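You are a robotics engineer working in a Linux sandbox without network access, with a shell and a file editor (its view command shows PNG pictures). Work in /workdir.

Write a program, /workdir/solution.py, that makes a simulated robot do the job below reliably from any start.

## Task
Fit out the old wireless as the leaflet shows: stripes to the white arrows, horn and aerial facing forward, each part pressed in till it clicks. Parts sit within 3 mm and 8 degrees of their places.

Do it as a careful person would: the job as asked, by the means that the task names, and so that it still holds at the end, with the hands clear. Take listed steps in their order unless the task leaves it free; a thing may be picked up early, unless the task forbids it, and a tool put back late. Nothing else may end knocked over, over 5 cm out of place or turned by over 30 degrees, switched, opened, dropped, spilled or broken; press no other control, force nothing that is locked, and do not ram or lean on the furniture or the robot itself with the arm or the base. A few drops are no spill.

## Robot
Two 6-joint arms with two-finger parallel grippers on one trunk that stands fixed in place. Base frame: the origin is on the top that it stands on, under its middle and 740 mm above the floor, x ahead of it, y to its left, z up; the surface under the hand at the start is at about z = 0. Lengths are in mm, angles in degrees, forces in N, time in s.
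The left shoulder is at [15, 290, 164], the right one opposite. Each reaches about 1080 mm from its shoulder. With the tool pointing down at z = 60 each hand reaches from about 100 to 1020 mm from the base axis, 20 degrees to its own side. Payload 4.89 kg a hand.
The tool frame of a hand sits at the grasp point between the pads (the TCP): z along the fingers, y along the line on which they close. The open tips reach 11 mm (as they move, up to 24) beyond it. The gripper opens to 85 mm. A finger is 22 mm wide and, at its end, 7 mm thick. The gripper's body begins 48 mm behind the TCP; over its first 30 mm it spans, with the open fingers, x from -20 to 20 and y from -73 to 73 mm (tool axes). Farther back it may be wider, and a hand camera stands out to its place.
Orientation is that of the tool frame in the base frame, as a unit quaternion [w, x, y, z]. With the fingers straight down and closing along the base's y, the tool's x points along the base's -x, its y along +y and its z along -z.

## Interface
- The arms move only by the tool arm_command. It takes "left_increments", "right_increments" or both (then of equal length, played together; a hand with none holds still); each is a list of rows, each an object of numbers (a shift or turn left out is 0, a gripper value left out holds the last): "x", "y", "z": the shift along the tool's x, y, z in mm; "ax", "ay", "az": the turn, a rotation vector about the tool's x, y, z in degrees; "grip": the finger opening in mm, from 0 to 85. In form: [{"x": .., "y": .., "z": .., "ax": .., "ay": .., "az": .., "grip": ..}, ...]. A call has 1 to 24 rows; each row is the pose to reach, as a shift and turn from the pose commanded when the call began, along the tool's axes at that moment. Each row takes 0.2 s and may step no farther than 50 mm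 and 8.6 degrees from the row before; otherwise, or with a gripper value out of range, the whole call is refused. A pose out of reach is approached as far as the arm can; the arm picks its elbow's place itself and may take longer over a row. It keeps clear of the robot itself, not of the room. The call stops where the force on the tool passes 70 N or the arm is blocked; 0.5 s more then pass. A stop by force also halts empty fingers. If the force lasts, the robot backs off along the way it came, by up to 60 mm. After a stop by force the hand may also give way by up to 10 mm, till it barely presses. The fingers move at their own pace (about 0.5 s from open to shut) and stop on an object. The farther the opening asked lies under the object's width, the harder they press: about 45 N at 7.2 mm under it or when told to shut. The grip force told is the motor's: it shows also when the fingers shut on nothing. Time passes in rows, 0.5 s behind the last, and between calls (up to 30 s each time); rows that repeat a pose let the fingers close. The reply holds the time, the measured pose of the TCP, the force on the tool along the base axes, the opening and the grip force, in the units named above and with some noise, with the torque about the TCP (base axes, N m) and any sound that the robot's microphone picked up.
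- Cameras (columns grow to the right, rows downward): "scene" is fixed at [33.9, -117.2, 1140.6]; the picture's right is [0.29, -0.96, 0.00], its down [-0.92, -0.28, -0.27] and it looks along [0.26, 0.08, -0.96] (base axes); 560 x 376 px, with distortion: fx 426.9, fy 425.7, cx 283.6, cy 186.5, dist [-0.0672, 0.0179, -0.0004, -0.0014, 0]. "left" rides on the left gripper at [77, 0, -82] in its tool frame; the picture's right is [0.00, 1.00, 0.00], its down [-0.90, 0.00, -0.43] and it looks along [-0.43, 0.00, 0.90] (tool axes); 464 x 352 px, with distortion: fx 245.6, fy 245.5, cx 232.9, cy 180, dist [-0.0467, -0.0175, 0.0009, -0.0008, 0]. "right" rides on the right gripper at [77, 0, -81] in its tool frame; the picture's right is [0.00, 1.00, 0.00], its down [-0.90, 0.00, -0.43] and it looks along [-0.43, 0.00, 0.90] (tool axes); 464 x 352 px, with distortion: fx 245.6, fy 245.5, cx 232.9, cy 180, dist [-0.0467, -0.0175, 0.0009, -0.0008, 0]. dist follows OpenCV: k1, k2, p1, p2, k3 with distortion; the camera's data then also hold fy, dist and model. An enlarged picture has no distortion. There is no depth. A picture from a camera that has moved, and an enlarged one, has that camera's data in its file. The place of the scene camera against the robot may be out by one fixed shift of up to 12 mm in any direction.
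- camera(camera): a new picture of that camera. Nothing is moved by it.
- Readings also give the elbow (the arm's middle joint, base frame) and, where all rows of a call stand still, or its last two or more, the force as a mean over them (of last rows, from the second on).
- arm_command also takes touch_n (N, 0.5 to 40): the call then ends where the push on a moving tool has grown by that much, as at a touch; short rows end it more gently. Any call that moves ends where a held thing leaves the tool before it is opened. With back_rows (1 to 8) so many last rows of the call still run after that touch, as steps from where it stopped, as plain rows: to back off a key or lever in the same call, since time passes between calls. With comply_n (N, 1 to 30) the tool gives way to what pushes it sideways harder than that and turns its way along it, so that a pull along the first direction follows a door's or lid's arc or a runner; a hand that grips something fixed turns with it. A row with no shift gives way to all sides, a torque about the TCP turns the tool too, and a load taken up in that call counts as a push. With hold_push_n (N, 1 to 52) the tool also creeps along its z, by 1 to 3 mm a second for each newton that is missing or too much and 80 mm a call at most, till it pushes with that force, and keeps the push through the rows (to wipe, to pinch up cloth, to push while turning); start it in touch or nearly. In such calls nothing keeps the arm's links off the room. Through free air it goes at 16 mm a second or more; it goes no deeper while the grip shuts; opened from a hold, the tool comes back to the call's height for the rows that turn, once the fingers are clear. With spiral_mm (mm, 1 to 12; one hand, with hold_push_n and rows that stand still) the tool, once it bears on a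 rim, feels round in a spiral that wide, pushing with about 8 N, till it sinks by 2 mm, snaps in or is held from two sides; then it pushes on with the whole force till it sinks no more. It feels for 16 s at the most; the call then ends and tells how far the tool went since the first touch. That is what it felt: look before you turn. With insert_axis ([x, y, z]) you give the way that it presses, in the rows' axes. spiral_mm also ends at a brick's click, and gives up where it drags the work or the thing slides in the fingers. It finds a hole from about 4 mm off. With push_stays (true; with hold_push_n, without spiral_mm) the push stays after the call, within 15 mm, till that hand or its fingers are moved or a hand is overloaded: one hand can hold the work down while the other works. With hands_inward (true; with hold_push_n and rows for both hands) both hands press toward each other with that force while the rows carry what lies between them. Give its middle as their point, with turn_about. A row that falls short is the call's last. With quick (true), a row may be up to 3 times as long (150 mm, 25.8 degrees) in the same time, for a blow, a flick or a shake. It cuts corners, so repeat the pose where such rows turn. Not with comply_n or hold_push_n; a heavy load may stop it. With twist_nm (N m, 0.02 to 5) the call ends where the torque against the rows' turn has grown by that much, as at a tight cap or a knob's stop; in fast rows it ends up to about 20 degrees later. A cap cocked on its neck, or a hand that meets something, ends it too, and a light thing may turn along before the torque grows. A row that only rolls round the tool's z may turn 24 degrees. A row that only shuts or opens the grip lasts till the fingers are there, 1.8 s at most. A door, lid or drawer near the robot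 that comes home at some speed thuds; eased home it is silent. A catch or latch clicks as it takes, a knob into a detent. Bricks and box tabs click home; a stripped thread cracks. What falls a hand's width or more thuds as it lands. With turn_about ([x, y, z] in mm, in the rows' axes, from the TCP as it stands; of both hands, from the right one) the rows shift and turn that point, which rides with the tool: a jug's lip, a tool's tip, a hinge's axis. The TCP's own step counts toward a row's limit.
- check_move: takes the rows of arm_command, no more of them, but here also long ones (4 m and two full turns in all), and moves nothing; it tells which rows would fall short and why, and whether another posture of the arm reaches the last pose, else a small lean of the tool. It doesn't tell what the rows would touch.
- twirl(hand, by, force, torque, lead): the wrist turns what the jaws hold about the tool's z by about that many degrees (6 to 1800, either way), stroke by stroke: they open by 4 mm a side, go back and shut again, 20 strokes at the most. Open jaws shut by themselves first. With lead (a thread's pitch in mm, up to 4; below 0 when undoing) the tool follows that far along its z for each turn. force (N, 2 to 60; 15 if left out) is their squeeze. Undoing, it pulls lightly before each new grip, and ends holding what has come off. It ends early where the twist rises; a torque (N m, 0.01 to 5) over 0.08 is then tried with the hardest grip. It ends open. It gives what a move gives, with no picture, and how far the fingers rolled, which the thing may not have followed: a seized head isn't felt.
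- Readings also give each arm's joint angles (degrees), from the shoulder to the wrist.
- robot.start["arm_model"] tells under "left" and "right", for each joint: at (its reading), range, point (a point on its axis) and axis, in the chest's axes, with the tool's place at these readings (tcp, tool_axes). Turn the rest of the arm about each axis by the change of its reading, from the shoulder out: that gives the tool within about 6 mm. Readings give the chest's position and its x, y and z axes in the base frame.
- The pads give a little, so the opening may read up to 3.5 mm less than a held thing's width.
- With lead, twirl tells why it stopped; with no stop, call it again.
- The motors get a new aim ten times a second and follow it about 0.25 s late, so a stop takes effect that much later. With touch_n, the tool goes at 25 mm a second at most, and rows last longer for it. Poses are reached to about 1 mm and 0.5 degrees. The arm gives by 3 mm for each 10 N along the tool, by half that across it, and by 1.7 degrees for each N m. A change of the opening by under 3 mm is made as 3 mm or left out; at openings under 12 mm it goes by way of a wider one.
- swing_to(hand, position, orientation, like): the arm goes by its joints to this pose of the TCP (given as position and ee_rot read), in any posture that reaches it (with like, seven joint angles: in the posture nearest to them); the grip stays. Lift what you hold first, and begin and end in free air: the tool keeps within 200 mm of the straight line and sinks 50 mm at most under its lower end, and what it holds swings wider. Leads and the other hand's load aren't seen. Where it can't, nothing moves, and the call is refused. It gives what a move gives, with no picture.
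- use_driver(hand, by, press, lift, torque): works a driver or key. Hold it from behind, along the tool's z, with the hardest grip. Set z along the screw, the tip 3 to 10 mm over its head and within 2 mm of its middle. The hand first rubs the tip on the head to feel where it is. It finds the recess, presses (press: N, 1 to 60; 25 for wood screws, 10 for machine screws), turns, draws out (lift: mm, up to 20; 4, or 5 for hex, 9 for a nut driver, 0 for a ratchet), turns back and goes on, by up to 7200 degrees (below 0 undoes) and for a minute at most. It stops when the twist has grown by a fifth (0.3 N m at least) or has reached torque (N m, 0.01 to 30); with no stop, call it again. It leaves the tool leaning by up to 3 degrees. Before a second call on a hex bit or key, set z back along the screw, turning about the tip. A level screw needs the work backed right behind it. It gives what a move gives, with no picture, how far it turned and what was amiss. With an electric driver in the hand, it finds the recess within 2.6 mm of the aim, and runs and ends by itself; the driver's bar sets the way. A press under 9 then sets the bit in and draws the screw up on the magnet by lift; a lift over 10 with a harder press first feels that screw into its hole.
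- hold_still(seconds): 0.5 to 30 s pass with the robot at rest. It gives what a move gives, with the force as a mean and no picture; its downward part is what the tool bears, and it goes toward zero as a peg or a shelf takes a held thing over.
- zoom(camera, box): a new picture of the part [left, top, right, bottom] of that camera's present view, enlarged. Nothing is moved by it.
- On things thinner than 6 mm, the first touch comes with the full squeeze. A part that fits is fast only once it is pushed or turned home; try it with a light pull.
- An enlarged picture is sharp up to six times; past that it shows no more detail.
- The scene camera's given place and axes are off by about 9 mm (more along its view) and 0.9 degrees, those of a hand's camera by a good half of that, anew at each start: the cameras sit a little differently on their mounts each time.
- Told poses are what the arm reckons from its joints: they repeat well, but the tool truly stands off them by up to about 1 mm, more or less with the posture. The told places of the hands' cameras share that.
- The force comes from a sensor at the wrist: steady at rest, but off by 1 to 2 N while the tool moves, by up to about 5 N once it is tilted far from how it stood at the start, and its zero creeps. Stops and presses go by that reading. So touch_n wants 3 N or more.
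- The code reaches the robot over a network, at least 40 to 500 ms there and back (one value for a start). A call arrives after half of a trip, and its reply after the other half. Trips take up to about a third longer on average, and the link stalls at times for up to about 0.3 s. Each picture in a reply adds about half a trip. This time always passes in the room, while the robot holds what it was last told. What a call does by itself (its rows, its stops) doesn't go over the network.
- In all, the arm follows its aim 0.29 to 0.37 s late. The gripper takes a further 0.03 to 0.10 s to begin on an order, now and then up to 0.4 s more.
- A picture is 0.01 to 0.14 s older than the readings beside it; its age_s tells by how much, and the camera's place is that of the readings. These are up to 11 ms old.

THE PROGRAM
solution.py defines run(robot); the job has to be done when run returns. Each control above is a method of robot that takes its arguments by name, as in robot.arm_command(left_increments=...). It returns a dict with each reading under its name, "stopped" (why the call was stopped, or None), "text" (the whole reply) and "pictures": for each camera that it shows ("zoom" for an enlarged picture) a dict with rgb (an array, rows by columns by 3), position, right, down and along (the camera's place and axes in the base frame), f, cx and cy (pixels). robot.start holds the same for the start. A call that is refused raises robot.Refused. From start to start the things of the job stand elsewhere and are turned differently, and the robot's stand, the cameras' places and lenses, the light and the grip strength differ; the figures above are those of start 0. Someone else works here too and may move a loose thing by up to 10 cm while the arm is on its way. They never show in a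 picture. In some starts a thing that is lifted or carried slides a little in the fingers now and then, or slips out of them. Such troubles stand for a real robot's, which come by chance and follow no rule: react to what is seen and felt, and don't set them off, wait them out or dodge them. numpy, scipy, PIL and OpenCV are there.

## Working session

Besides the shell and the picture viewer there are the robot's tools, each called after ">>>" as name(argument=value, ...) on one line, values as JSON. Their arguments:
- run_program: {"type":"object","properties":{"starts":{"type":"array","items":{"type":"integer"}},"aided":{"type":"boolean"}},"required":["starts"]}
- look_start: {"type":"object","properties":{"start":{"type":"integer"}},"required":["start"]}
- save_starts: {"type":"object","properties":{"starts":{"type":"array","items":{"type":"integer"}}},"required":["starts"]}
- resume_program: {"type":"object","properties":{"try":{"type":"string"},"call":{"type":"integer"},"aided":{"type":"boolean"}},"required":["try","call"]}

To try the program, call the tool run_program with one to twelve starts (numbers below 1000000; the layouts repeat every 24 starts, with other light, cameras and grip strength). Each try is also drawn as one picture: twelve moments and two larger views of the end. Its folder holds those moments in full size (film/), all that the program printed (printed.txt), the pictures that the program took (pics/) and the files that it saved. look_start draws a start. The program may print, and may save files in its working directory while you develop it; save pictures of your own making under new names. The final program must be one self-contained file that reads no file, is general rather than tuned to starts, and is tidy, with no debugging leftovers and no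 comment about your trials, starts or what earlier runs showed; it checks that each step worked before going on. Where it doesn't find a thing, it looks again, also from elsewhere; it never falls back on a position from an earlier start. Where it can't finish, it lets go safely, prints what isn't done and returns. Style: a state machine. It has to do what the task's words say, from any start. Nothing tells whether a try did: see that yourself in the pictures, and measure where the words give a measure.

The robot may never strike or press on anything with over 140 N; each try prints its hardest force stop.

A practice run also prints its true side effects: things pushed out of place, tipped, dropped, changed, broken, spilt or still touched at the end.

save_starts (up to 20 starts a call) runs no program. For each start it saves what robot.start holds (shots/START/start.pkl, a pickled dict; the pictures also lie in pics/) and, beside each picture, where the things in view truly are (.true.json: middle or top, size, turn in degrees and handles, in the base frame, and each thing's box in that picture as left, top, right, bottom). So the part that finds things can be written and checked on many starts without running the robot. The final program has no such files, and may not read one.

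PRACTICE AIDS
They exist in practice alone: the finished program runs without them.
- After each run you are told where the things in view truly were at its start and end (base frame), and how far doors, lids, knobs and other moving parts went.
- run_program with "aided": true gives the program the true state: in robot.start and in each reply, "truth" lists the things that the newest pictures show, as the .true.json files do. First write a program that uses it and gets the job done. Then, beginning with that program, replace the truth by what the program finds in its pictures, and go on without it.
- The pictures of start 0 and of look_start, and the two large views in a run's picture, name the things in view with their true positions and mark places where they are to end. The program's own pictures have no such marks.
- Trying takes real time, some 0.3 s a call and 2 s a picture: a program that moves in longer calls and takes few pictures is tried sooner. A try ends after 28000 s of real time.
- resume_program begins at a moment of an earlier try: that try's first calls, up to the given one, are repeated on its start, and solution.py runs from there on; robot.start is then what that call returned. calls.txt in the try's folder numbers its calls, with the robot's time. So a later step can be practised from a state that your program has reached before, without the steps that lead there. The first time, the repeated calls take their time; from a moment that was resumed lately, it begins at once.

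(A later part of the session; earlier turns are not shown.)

>>> run_program(starts=[0,1,2,3,4,5], aided=true)

```text
start 0: the program ran to its end; ended at 713 s after 283 calls; force stops 0; side effects: none; picture: runs/014_start0/film.png
truly, at the start (base frame, mm): wireless set middle [353.0, 71.0, 47.0], turned 81.0 degrees; radio valve middle [478.0, 288.0, 22.0], turned 59.0 degrees; radio valve middle [388.0, 437.0, 27.0], turned -26.0 degrees; radio valve middle [232.0, 433.0, 27.0], turned 101.0 degrees; output valve middle [302.0, 401.0, 27.0], turned -39.0 degrees; plug-in coil middle [395.0, -142.0, 20.0], turned 22.0 degrees; plug-in coil middle [330.0, -325.0, 55.0], turned -90.0 degrees; plug-in coil middle [330.0, -175.0, 58.0], turned -90.0 degrees; small knob middle [290.0, -236.0, 23.0], turned -3.0 degrees; large tuning knob middle [181.0, -324.0, 20.0], turned 120.0 degrees; small knob middle [218.0, -160.0, 23.0], turned -106.0 degrees; loudspeaker horn middle [345.0, 306.0, 34.0], turned -89.0 degrees; frame aerial middle [430.0, -250.0, 110.0], turned -70.0 degrees; blue t-shirt middle [602.0, 96.0, 32.0], its own corners (two of the hem, then the upper outer ends) [[681.0, 100.0, 1.0], [609.0, 92.0, 1.0], [553.0, 194.0, 1.0], [657.0, 19.0, 1.0]], the middle of its top edge [518.0, 118.0, 5.0], 20% lying open; leaflet middle [596.0, -266.0, 133.0], turned -88.0 degrees; coil board middle [330.0, -250.0, 18.0], turned -90.0 degrees
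truly, at the end (base frame, mm): wireless set middle [353.0, 71.0, 47.0], turned 81.0 degrees; radio valve middle [284.0, 3.0, 109.0], turned 81.0 degrees; radio valve middle [292.0, 54.0, 109.0], turned 81.0 degrees; radio valve middle [290.0, 345.0, 33.0], turned -116.0 degrees; output valve middle [295.0, 410.0, 28.0], turned 165.0 degrees; plug-in coil middle [395.0, -142.0, 20.0], turned 22.0 degrees; plug-in coil middle [330.0, -325.0, 55.0], turned -90.0 degrees; plug-in coil middle [330.0, -175.0, 58.0], turned -90.0 degrees; small knob middle [290.0, -236.0, 23.0], turned -3.0 degrees; large tuning knob middle [181.0, -324.0, 20.0], turned 120.0 degrees; small knob middle [218.0, -160.0, 23.0], turned -106.0 degrees; loudspeaker horn middle [345.0, 306.0, 34.0], turned -89.0 degrees; frame aerial middle [430.0, -250.0, 110.0], turned -70.0 degrees
cpu 110 sim 713.3 calls 283 setbacks [0, 10, 0, 0, 0, 0, 0, 0, 0, 0, 0, 0] fitted 2

start 1: the program ran to its end; ended at 1697 s after 758 calls; force stops 0; side effects: none; picture: runs/014_start1/film.png
truly, at the start (base frame, mm): wireless set middle [329.0, -40.0, 47.0], turned -92.0 degrees; radio valve middle [430.0, 240.0, 63.0], turned -65.0 degrees; output valve middle [244.0, 326.0, 27.0], turned 158.0 degrees; plug-in coil middle [251.0, -370.0, 20.0], turned -25.0 degrees; plug-in coil middle [317.0, -431.0, 55.0], turned -93.0 degrees; plug-in coil middle [323.0, -281.0, 58.0], turned -93.0 degrees; small knob middle [234.0, -277.0, 23.0], turned -123.0 degrees; large tuning knob middle [181.0, -354.0, 23.0], turned 96.0 degrees; small knob middle [409.0, -274.0, 23.0], turned 162.0 degrees; loudspeaker horn middle [180.0, 234.0, 50.0], turned -153.0 degrees; frame aerial middle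 [420.0, -361.0, 110.0], turned -73.0 degrees; blue t-shirt middle [602.0, -5.0, 32.0], its own corners (two of the hem, then the upper outer ends) [[681.0, 0.0, 1.0], [609.0, -9.0, 1.0], [553.0, 94.0, 1.0], [657.0, -81.0, 1.0]], the middle of its top edge [518.0, 18.0, 5.0], 20% lying open; leaflet middle [596.0, -367.0, 133.0], turned -91.0 degrees; coil board middle [320.0, -356.0, 18.0], turned -93.0 degrees
truly, at the end (base frame, mm): wireless set middle [328.0, -40.0, 47.0], turned -92.0 degrees; radio valve middle [385.0, -68.0, 109.0], turned -90.0 degrees; radio valve middle [390.0, 36.0, 109.0], turned -92.0 degrees; radio valve middle [388.0, -16.0, 109.0], turned -92.0 degrees; output valve middle [383.0, -120.0, 109.0], turned -92.0 degrees; plug-in coil middle [332.0, 50.0, 97.0], turned 87.0 degrees; plug-in coil middle [328.0, -40.0, 101.0], turned -92.0 degrees; plug-in coil middle [324.0, -130.0, 105.0], turned -91.0 degrees; small knob middle [266.0, -137.0, 83.0], turned -94.0 degrees; large tuning knob middle [270.0, -37.0, 83.0], turned -93.0 degrees; small knob middle [274.0, 63.0, 83.0], turned -93.0 degrees; loudspeaker horn middle [560.0, 58.0, 47.0], turned 54.0 degrees; frame aerial middle [420.0, -361.0, 110.0], turned -73.0 degrees
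cpu 264 sim 1696.4 calls 758 setbacks [0, 0, 0, 0, 1, 0, 0, 0, 0, 0, 10, 0] fitted 10

start 2: the program ran to its end; ended at 1333 s after 597 calls; force stops 0; side effects: none; picture: runs/014_start2/film.png
truly, at the start (base frame, mm): wireless set middle [318.0, 63.0, 47.0], turned -89.0 degrees; radio valve middle [296.0, 455.0, 27.0], turned -163.0 degrees; radio valve middle [402.0, 451.0, 27.0], turned -29.0 degrees; radio valve middle [506.0, 322.0, 21.0], turned -46.0 degrees; output valve middle [503.0, 445.0, 16.0], turned 1.0 degrees; plug-in coil middle [330.0, -250.0, 51.0], turned -90.0 degrees; plug-in coil middle [330.0, -325.0, 55.0], turned -90.0 degrees; plug-in coil middle [330.0, -175.0, 58.0], turned -90.0 degrees; small knob middle [389.0, -147.0, 23.0], turned -155.0 degrees; large tuning knob middle [180.0, -279.0, 19.0], turned 158.0 degrees; small knob middle [201.0, -185.0, 23.0], turned 34.0 degrees; loudspeaker horn middle [275.0, 370.0, 51.0], turned -160.0 degrees; frame aerial middle [430.0, -250.0, 110.0], turned -70.0 degrees; blue t-shirt middle [602.0, 96.0, 32.0], its own corners (two of the hem, then the upper outer ends) [[681.0, 100.0, 1.0], [609.0, 92.0, 1.0], [553.0, 194.0, 1.0], [657.0, 19.0, 1.0]], the middle of its top edge [518.0, 118.0, 5.0], 20% lying open; leaflet middle [590.0, -266.0, 133.0], turned -89.0 degrees; coil board middle [330.0, -250.0, 18.0], turned -90.0 degrees
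truly, at the end (base frame, mm): wireless set middle [318.0, 63.0, 47.0], turned -89.0 degrees; radio valve middle [377.0, 38.0, 109.0], turned -87.0 degrees; radio valve middle [374.0, 141.0, 109.0], turned -87.0 degrees; radio valve middle [376.0, 90.0, 109.0], turned -88.0 degrees; output valve middle [503.0, 445.0, 16.0], turned 1.0 degrees; plug-in coil middle [330.0, -250.0, 51.0], turned -90.0 degrees; plug-in coil middle [330.0, -325.0, 55.0], turned -90.0 degrees; plug-in coil middle [330.0, -175.0, 58.0], turned -90.0 degrees; small knob middle [389.0, -147.0, 23.0], turned -155.0 degrees; large tuning knob middle [180.0, -279.0, 19.0], turned 158.0 degrees; small knob middle [201.0, -185.0, 23.0], turned 34.0 degrees; loudspeaker horn middle [275.0, 370.0, 51.0], turned -160.0 degrees; frame aerial middle [430.0, -250.0, 110.0], turned -70.0 degrees
cpu 171 sim 1332.8 calls 597 setbacks [0, 0, 0, 10, 0, 0, 0, 0, 0, 0, 0, 0] fitted 3

start 3: the program ran to its end; ended at 2339 s after 1034 calls; force stops 0; side effects: none; picture: runs/014_start3/film.png
truly, at the start (base frame, mm): wireless set middle [297.0, 58.0, 47.0], turned 10.0 degrees; radio valve middle [419.0, 253.0, 23.0], turned 144.0 degrees; radio valve middle [332.0, 317.0, 28.0], turned -10.0 degrees; radio valve middle [445.0, 416.0, 63.0], turned -82.0 degrees; output valve middle [260.0, 461.0, 27.0], turned -146.0 degrees; plug-in coil middle [288.0, -215.0, 20.0], turned 170.0 degrees; plug-in coil middle [315.0, -332.0, 55.0], turned -99.0 degrees; plug-in coil middle [338.0, -184.0, 58.0], turned -99.0 degrees; small knob middle [208.0, -215.0, 23.0], turned 175.0 degrees; large tuning knob middle [267.0, -319.0, 23.0], turned 88.0 degrees; small knob middle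 [433.0, -147.0, 18.0], turned 6.0 degrees; loudspeaker horn middle [198.0, 329.0, 51.0], turned -146.0 degrees; frame aerial middle [425.0, -273.0, 110.0], turned -79.0 degrees; leaflet middle [600.0, -265.0, 133.0], turned -90.0 degrees; blue t-shirt middle [602.0, 96.0, 32.0], its own corners (two of the hem, then the upper outer ends) [[681.0, 100.0, 1.0], [609.0, 92.0, 1.0], [553.0, 194.0, 1.0], [657.0, 19.0, 1.0]], the middle of its top edge [518.0, 118.0, 5.0], 20% lying open; coil board middle [326.0, -258.0, 18.0], turned -99.0 degrees
truly, at the end (base frame, mm): wireless set middle [297.0, 58.0, 47.0], turned 10.0 degrees; radio valve middle [210.0, 101.0, 109.0], turned 10.0 degrees; radio valve middle [261.0, 111.0, 109.0], turned 11.0 degrees; radio valve middle [312.0, 120.0, 109.0], turned 11.0 degrees; output valve middle [364.0, 129.0, 109.0], turned 9.0 degrees; plug-in coil middle [209.0, 42.0, 97.0], turned -171.0 degrees; plug-in coil middle [297.0, 58.0, 101.0], turned 11.0 degrees; plug-in coil middle [386.0, 74.0, 105.0], turned 11.0 degrees; small knob middle [209.0, -17.0, 83.0], turned 11.0 degrees; large tuning knob middle [307.0, 1.0, 83.0], turned 7.0 degrees; small knob middle [406.0, 19.0, 83.0], turned 11.0 degrees; loudspeaker horn middle [274.0, -522.0, -33.0], turned 165.0 degrees; frame aerial middle [425.0, -273.0, 110.0], turned -79.0 degrees
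cpu 304 sim 2338.6 calls 1034 setbacks [0, 0, 0, 0, 2, 0, 0, 0, 0, 3, 10, 0] fitted 10

start 4: the program ran to its end; ended at 2357 s after 938 calls; force stops 0; side effects: none; picture: runs/014_start4/film.png
truly, at the start (base frame, mm): wireless set middle [268.0, 85.0, 47.0], turned 166.0 degrees; radio valve middle [575.0, 338.0, 16.0], turned -47.0 degrees; radio valve middle [228.0, 446.0, 27.0], turned 168.0 degrees; radio valve middle [300.0, 425.0, 27.0], turned -53.0 degrees; output valve middle [446.0, 462.0, 27.0], turned 57.0 degrees; plug-in coil middle [445.0, -128.0, 20.0], turned 79.0 degrees; plug-in coil middle [337.0, -316.0, 55.0], turned -90.0 degrees; plug-in coil middle [336.0, -166.0, 58.0], turned -90.0 degrees; small knob middle [388.0, -104.0, 11.0], turned -39.0 degrees; large tuning knob middle [188.0, -326.0, 20.0], turned -80.0 degrees; small knob middle [263.0, -292.0, 23.0], turned -66.0 degrees; loudspeaker horn middle [188.0, 342.0, 51.0], turned -164.0 degrees; frame aerial middle [436.0, -240.0, 110.0], turned -70.0 degrees; leaflet middle [600.0, -265.0, 133.0], turned -90.0 degrees; blue t-shirt middle [602.0, 96.0, 32.0], its own corners (two of the hem, then the upper outer ends) [[681.0, 100.0, 1.0], [609.0, 92.0, 1.0], [553.0, 194.0, 1.0], [657.0, 19.0, 1.0]], the middle of its top edge [518.0, 118.0, 5.0], 20% lying open; coil board middle [336.0, -241.0, 18.0], turned -90.0 degrees
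truly, at the end (base frame, mm): wireless set middle [268.0, 84.0, 47.0], turned 166.0 degrees; radio valve middle [330.0, 9.0, 109.0], turned 166.0 degrees; radio valve middle [280.0, 22.0, 109.0], turned 167.0 degrees; radio valve middle [229.0, 34.0, 109.0], turned 166.0 degrees; output valve middle [179.0, 47.0, 109.0], turned 167.0 degrees; plug-in coil middle [355.0, 63.0, 97.0], turned -13.0 degrees; plug-in coil middle [268.0, 84.0, 101.0], turned -12.0 degrees; plug-in coil middle [180.0, 105.0, 105.0], turned -13.0 degrees; small knob middle [184.0, 164.0, 83.0], turned 167.0 degrees; large tuning knob middle [281.0, 141.0, 83.0], turned 167.0 degrees; small knob middle [379.0, 117.0, 83.0], turned 174.0 degrees; loudspeaker horn middle [561.0, 174.0, 48.0], turned 27.0 degrees; frame aerial middle [436.0, -240.0, 110.0], turned -70.0 degrees
cpu 233 sim 2357.2 calls 938 setbacks [1, 0, 0, 0, 0, 0, 0, 2, 0, 0, 10, 0] fitted 10

start 5: the program ran to its end; ended at 1663 s after 803 calls; force stops 0; side effects: none; picture: runs/014_start5/film.png
truly, at the start (base frame, mm): wireless set middle [293.0, -42.0, 47.0], turned 90.0 degrees; radio valve middle [319.0, 270.0, 60.0], turned 8.0 degrees; radio valve middle [355.0, 363.0, 27.0], turned 128.0 degrees; radio valve middle [254.0, 339.0, 27.0], turned 152.0 degrees; output valve middle [325.0, 199.0, 27.0], turned -149.0 degrees; plug-in coil middle [279.0, -270.0, 20.0], turned 77.0 degrees; plug-in coil middle [325.0, -427.0, 55.0], turned -93.0 degrees; plug-in coil middle [332.0, -277.0, 58.0], turned -93.0 degrees; small knob middle [430.0, -253.0, 23.0], turned -109.0 degrees; large tuning knob middle [275.0, -432.0, 23.0], turned 8.0 degrees; small knob middle [265.0, -364.0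, 23.0], turned -83.0 degrees; loudspeaker horn middle [182.0, 234.0, 46.0], turned -177.0 degrees; frame aerial middle [428.0, -357.0, 110.0], turned -73.0 degrees; blue t-shirt middle [602.0, -4.0, 32.0], its own corners (two of the hem, then the upper outer ends) [[681.0, 0.0, 1.0], [609.0, -8.0, 1.0], [553.0, 94.0, 1.0], [657.0, -81.0, 1.0]], the middle of its top edge [518.0, 18.0, 5.0], 20% lying open; leaflet middle [600.0, -365.0, 133.0], turned -90.0 degrees; coil board middle [328.0, -352.0, 18.0], turned -93.0 degrees
truly, at the end (base frame, mm): wireless set middle [292.0, -42.0, 47.0], turned 90.0 degrees; radio valve middle [234.0, -68.0, 109.0], turned 89.0 degrees; radio valve middle [234.0, -16.0, 109.0], turned 89.0 degrees; radio valve middle [234.0, -120.0, 109.0], turned 89.0 degrees; output valve middle [235.0, 36.0, 109.0], turned 89.0 degrees; plug-in coil middle [291.0, -132.0, 97.0], turned -90.0 degrees; plug-in coil middle [292.0, -42.0, 101.0], turned -90.0 degrees; plug-in coil middle [292.0, 48.0, 105.0], turned 89.0 degrees; small knob middle [349.0, -143.0, 83.0], turned 90.0 degrees; large tuning knob middle [350.0, -43.0, 83.0], turned 90.0 degrees; small knob middle [351.0, 57.0, 83.0], turned 88.0 degrees; loudspeaker horn middle [496.0, 29.0, 24.0], turned -42.0 degrees; frame aerial middle [428.0, -357.0, 110.0], turned -73.0 degrees
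cpu 187 sim 1663.4 calls 803 setbacks [0, 1, 0, 0, 1, 0, 0, 0, 0, 0, 10, 0] fitted 10
```

```bash
cd /workdir && for s in 1 5; do echo "=== $s"; awk '/EXAMINE horn/{f=1} f' runs/014_start$s/log.txt | cut -c1-170 | head -70; done
```

```text
=== 1
[507 1131s] EXAMINE horn
   [512] study horn q0.74 at [180. 234.  48.] err[ 0.3  0.3 -1.5] tilt 101/101 yaw -153/-153
[512 1144s] PICK right site 0 depth 10 cost 4.1 lean 34 open 45 w 31.3
horn: there is no free way
[515 1158s] RECOVER 
[516 1171s] EXAMINE horn
   [522] study horn q0.70 at [181. 234.  49.] err[ 0.7  0.4 -1.2] tilt 101/101 yaw -153/-153
[522 1184s] PICK right site 0 depth 10 cost 4.1 lean 34 open 45 w 45.2
horn: there is no free way
[525 1198s] RECOVER 
[526 1211s] EXAMINE horn
   [531] study horn q0.71 at [181. 234.  49.] err[ 0.6  0.5 -1.4] tilt 101/101 yaw -153/-153
[531 1223s] PICK right site 0 depth 10 cost 4.1 lean 34 open 45 w 45.2
horn: there is no free way
[535 1240s] RECOVER 
[536 1254s] EXAMINE horn
   [541] study horn q0.69 at [181. 235.  49.] err[ 0.6  0.7 -1.4] tilt 101/101 yaw -153/-153
[541 1266s] PICK right site 0 depth 10 cost 4.2 lean 34 open 45 w 45.2
horn: there is no free way
[544 1280s] RECOVER 
[545 1296s] EXAMINE horn
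   [550] study horn q0.70 at [180. 235.  49.] err[ 0.5  0.5 -1.2] tilt 101/101 yaw -153/-153
[550 1308s] PICK right site 0 depth 10 cost 3.9 lean 34 open 45 w 45.2
   [557] last look d[0.4 0.5 1.5] r[ 0.1 -0.1  0.2] err[-0.6  1.7 -1.1] tilt 101/101 yaw -153/-153
   [562] track 1v q0.42  d[ 0.1 -0.8 -0. ] r[-0.2  0.3 -0.2] err[-0.6  1.7 -1.8] tilt 102/101 yaw -153/-153
[562 1350s] CARRY right site 0 depth 11 cost 3.3 lean 67 open 37 w 33.2
   [564] set False [0. 0. 0.] 0.0
horn: the set is not to be seen
[575 1379s] RECOVER 
[576 1381s] SCRUTINISE 
   [582] track 2v q0.65  d[ 0.5 -0.9 -0.9] r[-1.4  0.2  0. ] err[-2.7  0.3  0.7] tilt 4/3 yaw -100/-100
[582 1387s] CARRY right site 0 depth 13 cost 3.1 lean 66 open 37 w 33.2
   [584] set False [0. 0. 0.] 0.0
horn: the set is not to be seen
[596 1420s] RECOVER 
[597 1422s] SCRUTINISE 
   [604] track 2v q0.59  d[-0.2  0.2  0.5] r[ 0.7  0.5 -0.2] err[-2.8  0.4 -0. ] tilt 17/16 yaw -101/-101
[604 1432s] CARRY right site 0 depth 12 cost 4.0 lean 67 open 37 w 33.2
   [606] set False [0. 0. 0.] 0.0
horn: the set is not to be seen
[644 1494s] RECOVER 
[645 1495s] SCRUTINISE 
   [653] track 2v q0.60  d[ 0.4 -1.  -6.9] r[ 1.1  0.2 -0.3] err[-2.6  1.2  0.5] tilt 18/18 yaw -101/-101
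[653 1509s] CARRY right site 0 depth 15 cost 3.0 lean 68 open 37 w 33.2
   [655] set False [0. 0. 0.] 0.0
horn: the set is not to be seen
[684 1563s] RECOVER 
[685 1565s] SCRUTINISE 
   [692] track 2v q0.57  d[-0.   0.3 -0.1] r[ 0.1 -0.   0. ] err[-2.7  1.1 -0. ] tilt 18/18 yaw -100/-101
[692 1578s] CARRY right site 0 depth 15 cost 3.0 lean 68 open 37 w 33.2
   [694] set False [0. 0. 0.] 0.0
horn: the set is not to be seen
[717 1619s] RECOVER 
[718 1621s] SCRUTINISE 
   [726] track 2v q0.61  d[-0.  -0.3 -0.1] r[-0. -0.  0.] err[-3.2  0.5 -0. ] tilt 18/18 yaw -101/-101
[726 1632s] CARRY right site 0 depth 15 cost 3.0 lean 68 open 37 w 33.2
   [728] set False [0. 0. 0.] 0.0
horn: the set is not to be seen
[751 1672s] GIVE_UP 
     [754] stop:  touch [[0.7, -0.4, 0.4]]
[756 1688s] FINISH 
[758 1696s] REPORT 
Not fitted: horn, aerial
=== 5
[558 1227s] EXAMINE horn
   [563] study horn q0.68 at [183. 234.  44.] err[ 1.1 -0.  -1.9] tilt 92/92 yaw -178/-177
[563 1237s] PICK right site 0 depth 10 cost 5.2 lean 2 open 45 w 31.6
   [568] last look d[-0.2 -0.3 -0.2] r[ 0.2  0.1 -0. ] err[ 1.4 -0.2 -2.1] tilt 92/92 yaw -178/-177
   [573] track 1v q0.51  d[-0.3  2.1 -1.7] r[0.3 0.1 0.3] err[ 1.3 -1.   0.2] tilt 92/91 yaw -177/-177
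[573 1260s] HAND_OVER left site 2 depth 10 cost 3.4 lean 22 open 32 w 33.6
   [579] track 2v q0.63  d[ 1.1 -0.   0. ] r[ 0.1  0.9 -0.4] err[-0.7 -0.3 -0.3] tilt 61/60 yaw 83/83
   [585] track 1v q0.59  d[0.6 0.8 0.7] r[ 0.3 -0.9  0.4] err[ 2.4 -0.3  0.6] tilt 61/60 yaw 83/83
[585 1282s] HAND_OVER right site 0 depth 10 cost 3.2 lean 60 open 43 w 24.4
   [592] track 2v q0.71  d[ 0.4  0.1 -1.4] r[-0.1  1.2  0.8] err[ 0.3 -1.6  0.6] tilt 38/37 yaw -23/-25
   [598] track 1v q0.58  d[-2.5  0.3 -1.2] r[-0.5 -2.  -0. ] err[-3.4  0.9  0.3] tilt 36/38 yaw -24/-25
[598 1309s] CARRY right site 0 depth 10 cost 3.3 lean 58 open 37 w 33.6
   [601] set False [ 0. -0.  0.] -0.0
horn: the set is not to be seen
[613 1338s] RECOVER 
[614 1339s] SCRUTINISE 
   [620] track 2v q0.80  d[ 2.2 -0.7  0.3] r[ 1.2  1.1 -1.7] err[ 2.1 -0.8  3. ] tilt 84/84 yaw 98/98
[620 1350s] CARRY right site 0 depth 11 cost 2.8 lean 59 open 37 w 33.6
   [623] set False [ 0. -0.  0.] -0.0
horn: the set is not to be seen
[633 1371s] RECOVER 
[634 1373s] SCRUTINISE 
   [640] track 2v q0.79  d[ 0.4  0.1 -0.4] r[-0.2  0.1 -0.1] err[ 1.3 -0.6  2.6] tilt 84/84 yaw 97/98
[640 1384s] CARRY right site 0 depth 11 cost 2.8 lean 59 open 37 w 33.6
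   [643] set False [ 0. -0.  0.] -0.0
horn: the set is not to be seen
[653 1405s] RECOVER 
[654 1407s] SCRUTINISE 
   [660] track 2v q0.79  d[ 0.   0.5 -0. ] r[-0.1  0.  -0.1] err[ 1.6 -1.1  2. ] tilt 84/84 yaw 98/98
[660 1417s] CARRY right site 0 depth 11 cost 3.5 lean 59 open 37 w 33.6
   [662] set False [ 0. -0.  0.] -0.0
horn: the set is not to be seen
[672 1437s] RECOVER 
[673 1439s] SCRUTINISE 
   [679] track 2v q0.80  d[-0.1 -0.5 -0. ] r[ 0.1  0.  -0.1] err[ 2.2 -0.4  2.3] tilt 84/84 yaw 97/98
[679 1450s] CARRY right site 0 depth 11 cost 3.1 lean 59 open 37 w 33.6
   [681] set False [ 0. -0.  0.] -0.0
horn: the set is not to be seen
[691 1470s] RECOVER 
[692 1471s] SCRUTINISE 
   [698] track 2v q0.79  d[-0.  -0.2  0. ] r[-0.1  0.1 -0. ] err[ 1.3 -0.7  3.2] tilt 84/84 yaw 97/98
[698 1482s] CARRY right site 0 depth 11 cost 3.3 lean 59 open 37 w 33.6
   [700] set False [ 0. -0.  0.] -0.0
horn: the set is not to be seen
[711 1502s] RECOVER 
[712 1504s] SCRUTINISE 
   [720] track 2v q0.81  d[-0.2  0.3  0. ] r[-0.  -0.  -0.2] err[ 2.3 -0.8  2.3] tilt 84/84 yaw 97/98
[720 1516s] CARRY right site 0 depth 11 cost 3.1 lean 59 open 37 w 33.6
   [722] set False [ 0. -0.  0.] -0.0
horn: the set is not to be seen
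[732 1537s] RECOVER 
[733 1538s] SCRUTINISE 
   [740] track 2v q0.80  d[0.1 0.2 0.1] r[-0.2  0.1  0. ] err[ 1.9 -1.1  2.6] tilt 85/84 yaw 97/98
[740 1550s] CARRY right site 0 depth 11 cost 2.9 lean 59 open 37 w 33.6
   [742] set False [ 0. -0.  0.] -0.0
horn: the set is not to be seen
[752 1570s] RECOVER 
[753 1572s] SCRUTINISE 
   [759] track 2v q0.81  d[-0.1 -0.1 -0.2] r[ 0.2 -0.1  0.1] err[ 2.5 -0.8  2.4] tilt 84/84 yaw 98/98
[759 1582s] CARRY right site 0 depth 11 cost 3.1 lean 59 open 37 w 33.6
   [761] set False [ 0. -0.  0.] -0.0
horn: the set is not to be seen
[771 1603s] RECOVER 
[772 1604s] SCRUTINISE 
   [779] track 2v q0.82  d[0.2 0.6 0.2] r[-0.3  0.1 -0.2] err[ 1.8 -1.2  2.5] tilt 85/84 yaw 97/97
[779 1616s] CARRY right site 0 depth 11 cost 2.9 lean 59 open 37 w 33.6
   [782] set False [ 0. -0.  0.] -0.0
horn: the set is not to be seen
[795 1641s] GIVE_UP 
     [798] stop:  touch [[-1.8, -0.6, -0.6]]
```

```bash
cd /workdir && echo "=== 0"; cut -c1-150 runs/014_start0/log.txt | awk '/CHOOSE|EXAMINE/{f=1} f' | grep -v "last look\|height\|heard\| set True" | head -90
```

```text
=== 0
[86 220s] EXAMINE radio valve
   [91] study radio valve q0.58 at [477. 287.  21.] err[-0.5 -0.5 -0.6] tilt 103/102 yaw 35/59
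   [98] stripe 0.15 views 5 elev -72
[98 252s] PICK left site 2 depth 17 cost 3.2 lean 2 open 39 w 85.0
   [106] track 1v q0.33 s0.00 d[-0.1  0.3  0.1] r[-0.1  0.2  0. ] err[-0.4 -0.7 -0.6] tilt 103/102 yaw 70/59
[106 274s] SCRUTINISE 
   [111] track 2v q0.53 s0.00 d[ 0.5  0.1 -0. ] r[ 4.2  1.3 -0.1] err[-0.3 -0.3 -1.2] tilt 126/125 yaw 148/107
   [118] stripe 0.28 views 5 elev -53
[118 302s] HAND_OVER right site 0 depth 5 cost 0.2 lean 0 open 46 w 25.3
   [124] track 2v q0.46 s0.00 d[-0.1 -0.  -0.9] r[ 0.2 -0.1 -0. ] err[-0.2  0.5 -0.1] tilt 62/62 yaw 107/68
   [130] track 1v q0.43 s0.00 d[ 0.2 -0.6  0.2] r[-0.3  0.1  0. ] err[1.1 1.1 0.5] tilt 62/62 yaw 107/69
[130 331s] SCRUTINISE 
   [136] track 2v q0.59 s0.00 d[-0.2  0.3 -0.8] r[-0.2 -0.1 -0.5] err[-0.6  0.5  0. ] tilt 50/50 yaw -154/171
   [139] stripe 0.82 views 3 elev 10
[139 347s] CARRY right site 0 depth 6 cost 0.8 lean 1 open 40 w 33.9
   [148] track 2v q0.58 s1.14 d[0.  0.4 0.4] r[-0.2 -0.3  1.1] err[ 0.3  0.3 -0.4] tilt 0/1 yaw 82/82
[148 366s] PRESS 
     [151] stop:  touch [[-0.6, -0.2, 0.9]]
   [156] check q0.41 d[ 0.4 -0.2  0.1] r[ 0.4  0.5 -0. ] err[-0.5  0.5 -0.5] tilt 0/0 yaw 81/81
[156 386s] EXAMINE radio valve
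   [161] study radio valve q0.62 at [232. 433.  27.] err[ 0.2 -0.1 -0.3] tilt 85/86 yaw -23/101
   [162] stripe 0.74 views 3 elev 6
[162 399s] PICK right site 2 depth 16 cost 3.8 lean 3 open 39 w 39.2
   [175] track 1v q0.47 s0.00 d[ 1.  -0.1  0. ] r[ 0.3 -0.   0. ] err[-0.4 -0.4 -0.4] tilt 85/86 yaw 90/101
[175 438s] HAND_OVER left site 0 depth 5 cost 0.6 lean 8 open 46 w 25.6
     [177] stop:  the held thing left the tool [[0.4, 1.5, -1.5]]
radio valve: it has slipped in the fingers
[177 443s] RECOVER 
[178 444s] EXAMINE radio valve
   [182] study radio valve q0.63 at [387. 437.  25.] err[-0.6  0.4 -2.4] tilt 88/86 yaw -6/-26
   [191] stripe 0.69 views 4 elev 12
[191 488s] PICK left site 0 depth 20 cost 4.7 lean 43 open 48 w 46.1
   [203] track 1v q0.62 s0.00 d[ 0.3 -0.  -0.3] r[0.1 0.8 0.3] err[-0.5 -0.1 -0.8] tilt 86/86 yaw -19/-26
[203 515s] CARRY left site 0 depth 19 cost 1.8 lean 44 open 40 w 34.4
   [213] track 2v q0.57 s1.10 d[ 0.9 -0.4 -0. ] r[ 0.5  0.9 -3. ] err[ 0.1 -0.  -0.5] tilt 1/0 yaw 78/78
[213 533s] PRESS 
     [215] stop:  touch [[-0.2, -0.7, 0.0]]
   [220] check q0.49 d[-0.6  0.3 -0.3] r[-0.6  0.1 -0. ] err[-0.5  0.2 -0.4] tilt 0/0 yaw 81/81
[220 548s] SEEK radio valve
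   [226] find radio valve [289. 345.  31.]
[226 562s] EXAMINE radio valve
   [231] study radio valve q0.62 at [289. 345.  30.] err[-0.9  0.4 -2.6] tilt 102/100 yaw -45/-116
   [231] stripe 1.17 views 2 elev 60
[231 574s] PUSH 
radio valve: the fingers have no room round it
[231 574s] RECOVER 
[232 577s] EXAMINE radio valve
   [236] study radio valve q0.64 at [290. 345.  32.] err[ 0.3 -0.  -0.6] tilt 99/100 yaw -116/-116
   [236] stripe 1.04 views 2 elev 61
[236 588s] PUSH 
radio valve: the fingers have no room round it
[236 588s] RECOVER 
[237 591s] EXAMINE radio valve
   [242] study radio valve q0.65 at [290. 345.  32.] err[ 0.2  0.1 -0.5] tilt 100/100 yaw -116/-116
   [242] stripe 1.04 views 2 elev 62
[242 604s] PUSH 
radio valve: the fingers have no room round it
[242 604s] RECOVER 
[243 608s] EXAMINE radio valve
   [248] study radio valve q0.65 at [290. 345.  32.] err[ 0.2  0.  -0.5] tilt 99/100 yaw -116/-116
   [248] stripe 1.03 views 2 elev 62
[248 621s] PUSH 
radio valve: the fingers have no room round it
[248 621s] RECOVER 
[249 624s] EXAMINE radio valve
   [255] study radio valve q0.64 at [290. 345.  33.] err[ 0.4  0.  -0.3] tilt 99/100 yaw -116/-116
   [255] stripe 1.04 views 2 elev 62
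[255 638s] PUSH 
radio valve: the fingers have no room round it
[255 638s] RECOVER 
[256 641s] EXAMINE radio valve
   [261] study radio valve q0.64 at [290. 345.  32.] err[ 0.3  0.1 -0.5] tilt 99/100 yaw -116/-116
   [261] stripe 1.03 views 2 elev 62
[261 654s] PUSH 
radio valve: the fingers have no room round it
[261 654s] RECOVER 
[262 657s] EXAMINE radio valve
   [267] study radio valve q0.64 at [290. 345.  33.] err[ 0.4 -0.  -0.4] tilt 99/100 yaw -116/-116
   [267] stripe 1.04 views 2 elev 61
[267 670s] PUSH 
radio valve: the fingers have no room round it
[267 670s] RECOVER 
[268 673s] EXAMINE radio valve
   [274] study radio valve q0.65 at [290. 345.  33.] err[ 0.3 -0.  -0.4] tilt 99/100 yaw -116/-116
   [274] stripe 1.03 views 2 elev 61
[274 687s] PUSH 
radio valve: the fingers have no room round it
[274 687s] RECOVER 
[275 690s] EXAMINE radio valve
   [280] study radio valve q0.64 at [290. 345.  33.] err[ 0.3 -0.  -0.5] tilt 99/100 yaw -116/-116
```

```bash
cd /workdir && echo "=== 2"; cut -c1-150 runs/014_start2/log.txt | grep -n "find\|study" | head -30;  cut -c1-150 runs/014_start2/log.txt | awk '/(EXAMINE|SEEK) output/{f=1} f' | head -40
```

```text
=== 2
3:   [78] study horn q0.75 at [275. 370.  50.] err[-0.2  0.2 -1.5] tilt 96/96 yaw -160/-160
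4:   [78] find horn [275. 370.  50.]
5:   [82] study aerial q0.50 at [ 430. -249.  108.] err[-0.3  0.5 -1.6] tilt 0/0 yaw 110/-70
6:   [82] find aerial [ 430. -249.  108.]
7:   [82] find red coil [ 330. -250.   51.]
8:   [82] find yellow coil [ 330. -325.   55.]
9:   [82] find green coil [ 330. -175.   60.]
10:   [87] study output valve q0.09 at [527.  95.  85.] err[  20.7 -227.4   64.1] tilt 5/99 yaw -58/-46
11:   [92] study output valve q0.40 at [587.  16.  15.] err[  80.6 -305.8   -6. ] tilt 106/99 yaw 156/-46
12:   [97] study output valve q0.18 at [567.  32. 120.] err[  60.7 -290.3   99.5] tilt 87/99 yaw 13/-46
13:   [103] study output valve q0.28 at [445.  49. 117.] err[ -61.3 -273.    95.6] tilt 36/99 yaw -9/-46
14:   [103] find output valve None
15:   [103] find large knob [ 180. -279.   21.]
16:   [103] find small knob [ 389. -147.   24.]
17:   [103] find small knob [ 201. -186.   25.]
18:   [103] find radio valve [403. 451.  25.]
19:   [103] find radio valve [505. 322.  19.]
20:   [111] study radio valve q0.24 at [  40. -536.   98.] err[-466.1 -857.5   77. ] tilt 72/99 yaw -38/-46
21:   [119] study radio valve q0.27 at [529. 424.  24.] err[ 26.5 -21.4   8.1] tilt 82/86 yaw 113/1
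22:   [123] study radio valve q0.08 at [549.  54.  44.] err[  43.3 -267.8   22.5] tilt 29/99 yaw 52/-46
23:   [131] study radio valve q0.21 at [  71. -567.  145.] err[-435.1 -888.6  123.5] tilt 19/99 yaw 114/-46
24:   [131] find radio valve None
25:   [156] study output valve q0.10 at [564.  33. 128.] err[  57.9 -288.6  106.8] tilt 20/99 yaw -92/-46
26:   [160] study output valve q0.40 at [555.   5. 195.] err[  49.3 -317.1  174.4] tilt 4/99 yaw 122/-46
27:   [165] study output valve q0.32 at [556. -22. 217.] err[  50.1 -343.7  196.1] tilt 10/99 yaw 85/-46
28:   [169] study output valve q0.25 at [499. 447.  13.] err[-4.1  1.7 -3.2] tilt 80/86 yaw -54/1
29:   [169] find output valve None
30:   [169] find radio valve [296. 454.  26.]
32:   [174] study radio valve q0.67 at [403. 451.  27.] err[ 0.6 -0.2 -0. ] tilt 85/86 yaw -44/-29
50:   [214] study radio valve q0.59 at [506. 322.  20.] err[-0.2  0.  -0.5] tilt 100/99 yaw -23/-45
[305 720s] SEEK output valve
   [368] study output valve q0.29 at [503. 444.  11.] err[-0.5 -1.2 -4.7] tilt 79/86 yaw -114/1
   [372] study output valve q0.11 at [536. 186. 214.] err[161.7  44.7 104.8] tilt 15/1 yaw -163/-87
   [376] study output valve q0.13 at [610. 181. 185.] err[235.8  40.2  75.9] tilt 25/1 yaw -63/-87
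   [381] study output valve q0.22 at [515.  99. 204.] err[138.6   9.3  95. ] tilt 24/1 yaw 33/-88
   [381] find output valve None
output valve: it is not to be seen
[381 877s] RECOVER 
[382 879s] SEEK output valve
   [446] study output valve q0.20 at [531. 163.  32.] err[157.2  21.9 -76.7] tilt 77/1 yaw -131/-87
   [450] study output valve q0.26 at [514.  37. 135.] err[136.7  -1.1  25.8] tilt 14/1 yaw 53/-87
   [456] study output valve q0.26 at [493. 440.  23.] err[-9.8 -5.5  6.8] tilt 111/86 yaw 126/1
   [461] study output valve q0.18 at [629. 162.  38.] err[254.5  21.1 -70.8] tilt 11/1 yaw 21/-87
   [461] find output valve None
output valve: it is not to be seen
[461 1038s] RECOVER 
[462 1041s] SEEK output valve
   [529] study output valve q0.23 at [580. 277. 120.] err[  77.3 -167.9  103.8] tilt 4/86 yaw 7/1
   [534] study output valve q0.23 at [494. 442.   7.] err[-8.5 -2.9 -8.9] tilt 96/86 yaw 146/1
   [538] study output valve q0.50 at [379. -16.  57.] err[  1.5 -54.3 -51.9] tilt 6/1 yaw -176/-87
   [538] find output valve [379. -16.  57.]
[538 1190s] EXAMINE output valve
   [544] study output valve q0.48 at [373. -10.  54.] err[ -4.3 -48.3 -54.6] tilt 16/1 yaw 31/-87
   [550] stripe 0.00 views 5 elev -14
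[550 1214s] PUSH 
output valve: the fingers have no room round it
[550 1214s] RECOVER 
[551 1217s] EXAMINE output valve
   [557] study output valve q0.50 at [372. -14.  53.] err[ -4.7 -51.9 -55.9] tilt 15/1 yaw 32/-87
   [564] stripe 0.00 views 5 elev -7
[564 1248s] PUSH 
output valve: the fingers have no room round it
[564 1248s] RECOVER 
[565 1251s] EXAMINE output valve
   [571] study output valve q0.51 at [372. -12.  55.] err[ -5.  -50.1 -54.5] tilt 17/1 yaw 86/-87
   [577] stripe 0.00 views 5 elev -16
[577 1281s] PUSH 
output valve: the fingers have no room round it
[577 1281s] RECOVER 
[578 1284s] EXAMINE output valve
```

```bash
cd /workdir && echo "=== 3"; cut -c1-150 runs/014_start3/log.txt | awk '/EXAMINE red/{f=1} f' | grep -v "heard\| set True\|RECOVER" | head -150
```

```text
=== 3
[358 823s] EXAMINE red coil
   [363] study red coil q0.76 at [ 289. -212.   20.] err[0.7 2.5 0.5] tilt 89/91 yaw 170/170
[363 834s] PUSH 
   [366] last look d[-0.2 -0.6 -0.1] r[-0.1  0.1 -0.1] err[ 0.9  2.4 -0.1] tilt 89/91 yaw 170/170
red coil: it had to be pushed clear first
[371 853s] REVIEW 
[380 871s] EXAMINE yellow coil
   [384] study yellow coil q0.49 at [ 316. -331.   56.] err[1.  1.3 1.2] tilt 1/0 yaw 81/-99
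[384 877s] PICK left site 0 depth 10 cost 0.5 lean 1 open 28 w 0.0
   [387] last look d[-0.1  0.   0.6] r[0.1 0.7 0. ] err[0.9 1.2 1.8] tilt 1/0 yaw 81/-99
   [392] track 1v q0.42  d[-0.3  0.5 -0.3] r[ 0.6  0.6 -0. ] err[0.7 1.1 1.5] tilt 1/0 yaw 81/-99
[392 894s] CARRY left site 0 depth 10 cost 0.5 lean 1 open 20 w 14.8
   [401] track 2v q0.63  d[-0.7 -0.5 -1.2] r[-0.2 -1.2 -0.4] err[0.5 0.2 0.5] tilt 1/1 yaw -170/10
[401 907s] PRESS 
     [403] stop:  touch [[-0.3, -1.5, -0.8]]
   [403] height 11.1 off [-0.1  0.7] w 14.8
   [403] height 11.1 off [-0.1  0.7] w 14.8
     [404] the left tool went since the first touch: [-1.5, -0.5, 0.0]
   [404] height 1.8 off [0.1 1.3] w 14.8
   [409] check q0.53 d[0.5 0.6 1.5] r[0.6 0.7 0.4] err[0.9 1.5 0.1] tilt 0/0 yaw -170/11
[409 937s] EXAMINE green coil
   [414] study green coil q0.76 at [ 337. -183.   61.] err[-0.7  0.6  2.8] tilt 2/0 yaw -98/-99
[414 950s] PICK left site 0 depth 10 cost 0.5 lean 2 open 28 w 19.5
   [419] last look d[-1.1  0.1  0.1] r[-0.1 -0.  -0.7] err[-0.5  1.7  2.9] tilt 2/0 yaw -99/-99
   [424] track 1v q0.44  d[ 0.1 -0.9 -0.4] r[-0.6 -0.7 -0.4] err[-0.6  1.7  1.9] tilt 3/1 yaw -99/-99
[424 973s] CARRY left site 0 depth 11 cost 0.5 lean 1 open 20 w 15.2
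   [434] track 2v q0.60  d[ 1.4  0.6 -1. ] r[ 0.2  0.6 -0.1] err[1.3 0.5 0.9] tilt 1/2 yaw 10/10
[434 986s] PRESS 
     [436] stop:  touch [[0.0, -0.3, 0.5]]
   [436] height 12.4 off [ 0.5 -0.2] w 14.8
   [436] height 12.4 off [ 0.5 -0.2] w 14.8
     [437] stop:  it sank and bears again, or is held from two sides [[0.1, -1.4, 1.3]]
     [437] the left tool went since the first touch: [-0.2, -0.7, -12.0]
   [440] check q0.40 d[-0.9 -0.6  1.5] r[-0.5 -0.3  0.1] err[0.7 1.6 0.1] tilt 0/0 yaw 10/11
[440 999s] EXAMINE red coil
   [445] study red coil q0.74 at [ 285. -229.   20.] err[-0.2  1.  -0. ] tilt 89/91 yaw 169/169
[445 1012s] PUSH 
   [450] last look d[-0.7  0.   1.1] r[-0.   0.3 -1. ] err[ 0.7  2.  -0. ] tilt 89/91 yaw 170/169
red coil: it had to be pushed clear first
[455 1034s] REVIEW 
[461 1042s] EXAMINE red coil
   [465] study red coil q0.74 at [ 281. -246.   20.] err[-0.3  1.   0.2] tilt 90/91 yaw 168/168
[465 1050s] PICK left site 2 depth 20 cost 6.9 lean 1 open 38 w 0.0
   [470] last look d[-1.  -0.1  0.5] r[-0.8  0.1  0.3] err[0.7 1.2 0.2] tilt 89/91 yaw 168/168
   [475] track 1v q0.69  d[-0.3  0.   0.1] r[-0.1 -0.7  0.3] err[0.6 1.3 0.7] tilt 89/91 yaw 167/167
[475 1074s] HAND_OVER right site 0 depth 10 cost 0.9 lean 23 open 26 w 32.0
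   [483] track 2v q0.66  d[-0.1  0.4 -0.2] r[-2.   0.2 -0.4] err[0.3 0.9 0.4] tilt 38/41 yaw -90/-89
   [489] track 1v q0.58  d[-0.1 -0.3  0.7] r[-0.2  0.1  0.3] err[-1.4  1.3  0.9] tilt 37/39 yaw -90/-90
[489 1102s] CARRY right site 0 depth 10 cost 1.1 lean 23 open 20 w 15.2
   [498] track 2v q0.69  d[ 1.2  0.6 -1.3] r[ 0.9 -0.5  1.2] err[0.1 0.3 0.5] tilt 1/1 yaw -169/-170
[498 1120s] PRESS 
     [502] stop:  touch [[-0.3, 0.7, 0.3]]
   [502] height 1.8 off [-0.2 -0.3] w 14.8
   [502] height 1.8 off [-0.2 -0.3] w 14.8
   [502] height 1.8 off [-0.2 -0.3] w 14.8
   [507] check q0.36 d[-0.4 -1.5  2.5] r[-2.4  0.1 -1.4] err[-0.5  0.1  0.1] tilt 0/0 yaw -170/-171
[507 1139s] EXAMINE large knob
   [512] study large knob q0.13 at [ 221. -315.   24.] err[10.9 -0.7  0.6] tilt 22/0 yaw -66/95
[512 1151s] SEEK large knob
   [518] find large knob [ 209. -313.   25.]
[518 1163s] EXAMINE large knob
   [522] study large knob q0.60 at [ 209. -312.   25.] err[-0.7  1.8  1.9] tilt 5/0 yaw 88/95
[522 1174s] PICK left site 0 depth 17 cost 1.8 lean 5 open 49 w 40.6
   [527] last look d[-0.4 -1.  -1.5] r[-0.3 -5.   6.9] err[0.3 1.2 0.4] tilt 0/0 yaw 95/95
   [532] track 1v q0.53  d[ 0.5  0.1 -0. ] r[ 0.1 -0.3  0.1] err[ 0.2  0.3 -0.1] tilt 1/0 yaw 95/95
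[532 1197s] CARRY left site 0 depth 17 cost 0.7 lean 0 open 41 w 35.9
   [541] track 2v q0.65  d[-0.2  0.2 -0. ] r[ 0.7 -0.1 -5.1] err[1.  0.6 0.1] tilt 1/0 yaw 5/3
[541 1210s] PRESS 
     [544] stop:  touch [[-0.3, -0.5, -0.4]]
   [544] height 11.1 off [ 0.3 -0.1] w 35.1
   [544] height 11.1 off [ 0.3 -0.1] w 35.1
     [545] stop:  it sank and bears again, or is held from two sides [[0.2, 0.1, 1.6]]
     [545] the left tool went since the first touch: [-0.9, 0.2, -1.3]
   [548] check q0.71 d[-0.3  0.5 -0.3] r[-0.3 -0.2 -2.7] err[1.6 0.8 1. ] tilt 0/0 yaw 10/7
[548 1231s] EXAMINE small knob
   [552] study small knob q0.63 at [ 208. -214.   24.] err[0.9 1.2 1. ] tilt 3/0 yaw 174/175
[552 1242s] PICK left site 0 depth 17 cost 1.9 lean 3 open 39 w 41.3
   [555] last look d[-0.2  0.7 -0.1] r[-1.7 -0.6  0.8] err[1.  0.5 0.9] tilt 2/0 yaw 175/175
   [560] track 1v q0.53  d[ 0.2 -0.1 -0.7] r[-1.2  0.2  0.1] err[0.5 0.8 0.7] tilt 0/0 yaw 175/175
[560 1258s] CARRY left site 0 depth 17 cost 0.9 lean 1 open 31 w 26.1
   [570] track 2v q0.52  d[ 0.   0.8 -0.1] r[-0.5 -0.1 -0.4] err[ 0.1  0.6 -0.1] tilt 1/0 yaw 10/10
[570 1276s] PRESS 
     [573] stop:  touch [[0.4, -0.8, 1.2]]
   [573] height 0.6 off [0.1 0. ] w 26.1
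   [573] height 0.6 off [0.1 0. ] w 26.1
   [573] height 0.6 off [0.1 0. ] w 26.1
     [576] stop:  touch [[1.4, -1.5, -0.4]]
   [577] check q0.53 d[-0.2 -0.1 -0.3] r[ 0.   0.1 -0.1] err[0.5 1.1 1.2] tilt 0/0 yaw 10/11
[577 1292s] SEEK small knob
   [638] study small knob q0.12 at [ 319. -329.   14.] err[-113.7 -181.6   -4.4] tilt 22/35 yaw -158/6
   [643] study small knob q0.08 at [ 543. -302.   60.] err[ 109.8 -155.4   41.8] tilt 1/35 yaw -61/6
   [647] study small knob q0.14 at [ 334. -185.   12.] err[-99.  -38.2  -6. ] tilt 48/35 yaw 86/6
   [652] study small knob q0.08 at [ 324. -272.   31.] err[-108.5 -125.1   13.4] tilt 7/35 yaw 171/6
   [652] find small knob None
small knob: it is not to be seen
[653 1448s] SEEK small knob
   [715] find small knob [ 433. -145.   19.]
[715 1558s] EXAMINE small knob
   [720] study small knob q0.56 at [ 433. -146.   19.] err[0.  0.5 1.2] tilt 35/35 yaw 6/6
[720 1580s] PICK right site 0 depth 17 cost 2.1 lean 35 open 39 w 19.9
   [724] last look d[-0.1  0.3  0.2] r[0.1 0.  0. ] err[-0.2  0.8  1.1] tilt 35/35 yaw 6/6
   [729] track 1v q0.39  d[-0.1  1.3 -1.3] r[ 1.7 -0.6 -0.2] err[-0.5  1.1 -0.7] tilt 34/35 yaw 7/6
[729 1600s] CARRY right site 0 depth 18 cost 0.8 lean 2 open 31 w 25.7
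   [737] track 2v q0.44  d[-0.1 -1.  -0.1] r[-2.1  0.4  0.1] err[ 0.3 -0.2 -0.1] tilt 2/2 yaw 10/10
[737 1609s] PRESS 
     [741] stop:  touch [[-0.2, -0.8, 0.8]]
   [741] height 10.8 off [0.2 0.4] w 25.7
   [741] height 10.8 off [0.2 0.4] w 25.7
     [742] stop:  it sank and bears again, or is held from two sides [[-0.7, -1.3, 1.9]]
     [742] the right tool went since the first touch: [0.2, 0.0, -10.6]
   [742] height 0.2 off [0.5 0.1] w 25.7
     [745] stop:  touch [[-1.0, -1.4, 2.0]]
   [746] check q0.58 d[-0.3 -0.2 -0.2] r[-0.2  0.2  1. ] err[-0.4  0.1  1.2] tilt 0/0 yaw 10/11
[746 1627s] EXAMINE horn
   [750] study horn q0.70 at [215. 359.  53.] err[ 0.1  1.5 -0.5] tilt 104/104 yaw -136/-136
[750 1638s] PICK left site 0 depth 13 cost 6.1 lean 23 open 45 w 30.4
   [755] last look d[ 0.4 -0.1 -0.5] r[ 0.   0.1 -0.2] err[ 0.2  0.9 -0.6] tilt 105/104 yaw -136/-136
   [760] track 1v q0.58  d[-0.  -1.5 -1.4] r[ 1.5  0.1 -0.1] err[ 2.2 -0.5 -2.2] tilt 106/104 yaw -135/-135
[760 1664s] HAND_OVER right site 2 depth 10 cost 3.6 lean 30 open 32 w 33.5
   [767] track 2v q0.71  d[ 0.5  0.1 -0.9] r[-1.  -0.2 -0.2] err[-0.8  2.  -2.3] tilt 80/79 yaw 46/47
   [773] track 1v q0.69  d[-0.4 -1.7  0.2] r[-1.4 -0.3 -0.5] err[ 0.3 -0.2 -2.7] tilt 79/79 yaw 46/47
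[773 1690s] CARRY right site 2 depth 11 cost 3.4 lean 29 open 26 w 24.6
   [777] set False [ 0. -0.  0.] 0.0
horn: the set is not to be seen
[789 1728s] SCRUTINISE 
   [798] track 2v q0.70  d[0.8 0.4 0. ] r[ 1.  -1.6  0.8] err[-1.7  2.1  1.1] tilt 37/35 yaw -147/-148
[798 1747s] CARRY right site 2 depth 11 cost 3.4 lean 30 open 26 w 24.6
   [802] set False [ 0. -0.  0.] 0.0
horn: the set is not to be seen
[818 1794s] SCRUTINISE 
   [826] track 2v q0.63  d[ 0.7  4.7 -2.6] r[ 8.3 -2.  -2. ] err[-2.2  1.9  1.4] tilt 38/35 yaw -149/-150
[826 1816s] CARRY right site 2 depth 9 cost 3.7 lean 38 open 26 w 24.6
   [831] set False [ 0. -0.  0.] 0.0
horn: the set is not to be seen
[846 1870s] SCRUTINISE 
   [853] track 2v q0.66  d[ 0.1 -0.2 -1.7] r[ 1.7  0.4 -0. ] err[-2.7  1.7  1.7] tilt 40/38 yaw -125/-127
[853 1884s] CARRY right site 2 depth 10 cost 3.8 lean 40 open 26 w 24.6
   [856] set False [ 0. -0.  0.] 0.0
horn: the set is not to be seen
[870 1930s] SCRUTINISE 
   [878] track 2v q0.58  d[-0.   2.6 -2.6] r[ 6.1 -1.9 -1. ] err[-3.6  1.9  2. ] tilt 38/35 yaw -125/-127
[878 1952s] CARRY right site 2 depth 10 cost 4.1 lean 46 open 26 w 24.6
   [883] set False [ 0. -0.  0.] 0.0
horn: the set is not to be seen
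[898 2002s] SCRUTINISE 
   [905] track 2v q0.64  d[ 0.8  2.4 -0.3] r[ 3.1 -1.1 -0.9] err[-4.   1.   2.6] tilt 38/35 yaw -126/-127
[905 2025s] CARRY right site 2 depth 8 cost 4.2 lean 49 open 26 w 24.6
   [909] set False [ 0. -0.  0.] 0.0
horn: the set is not to be seen
[923 2075s] SCRUTINISE 
```

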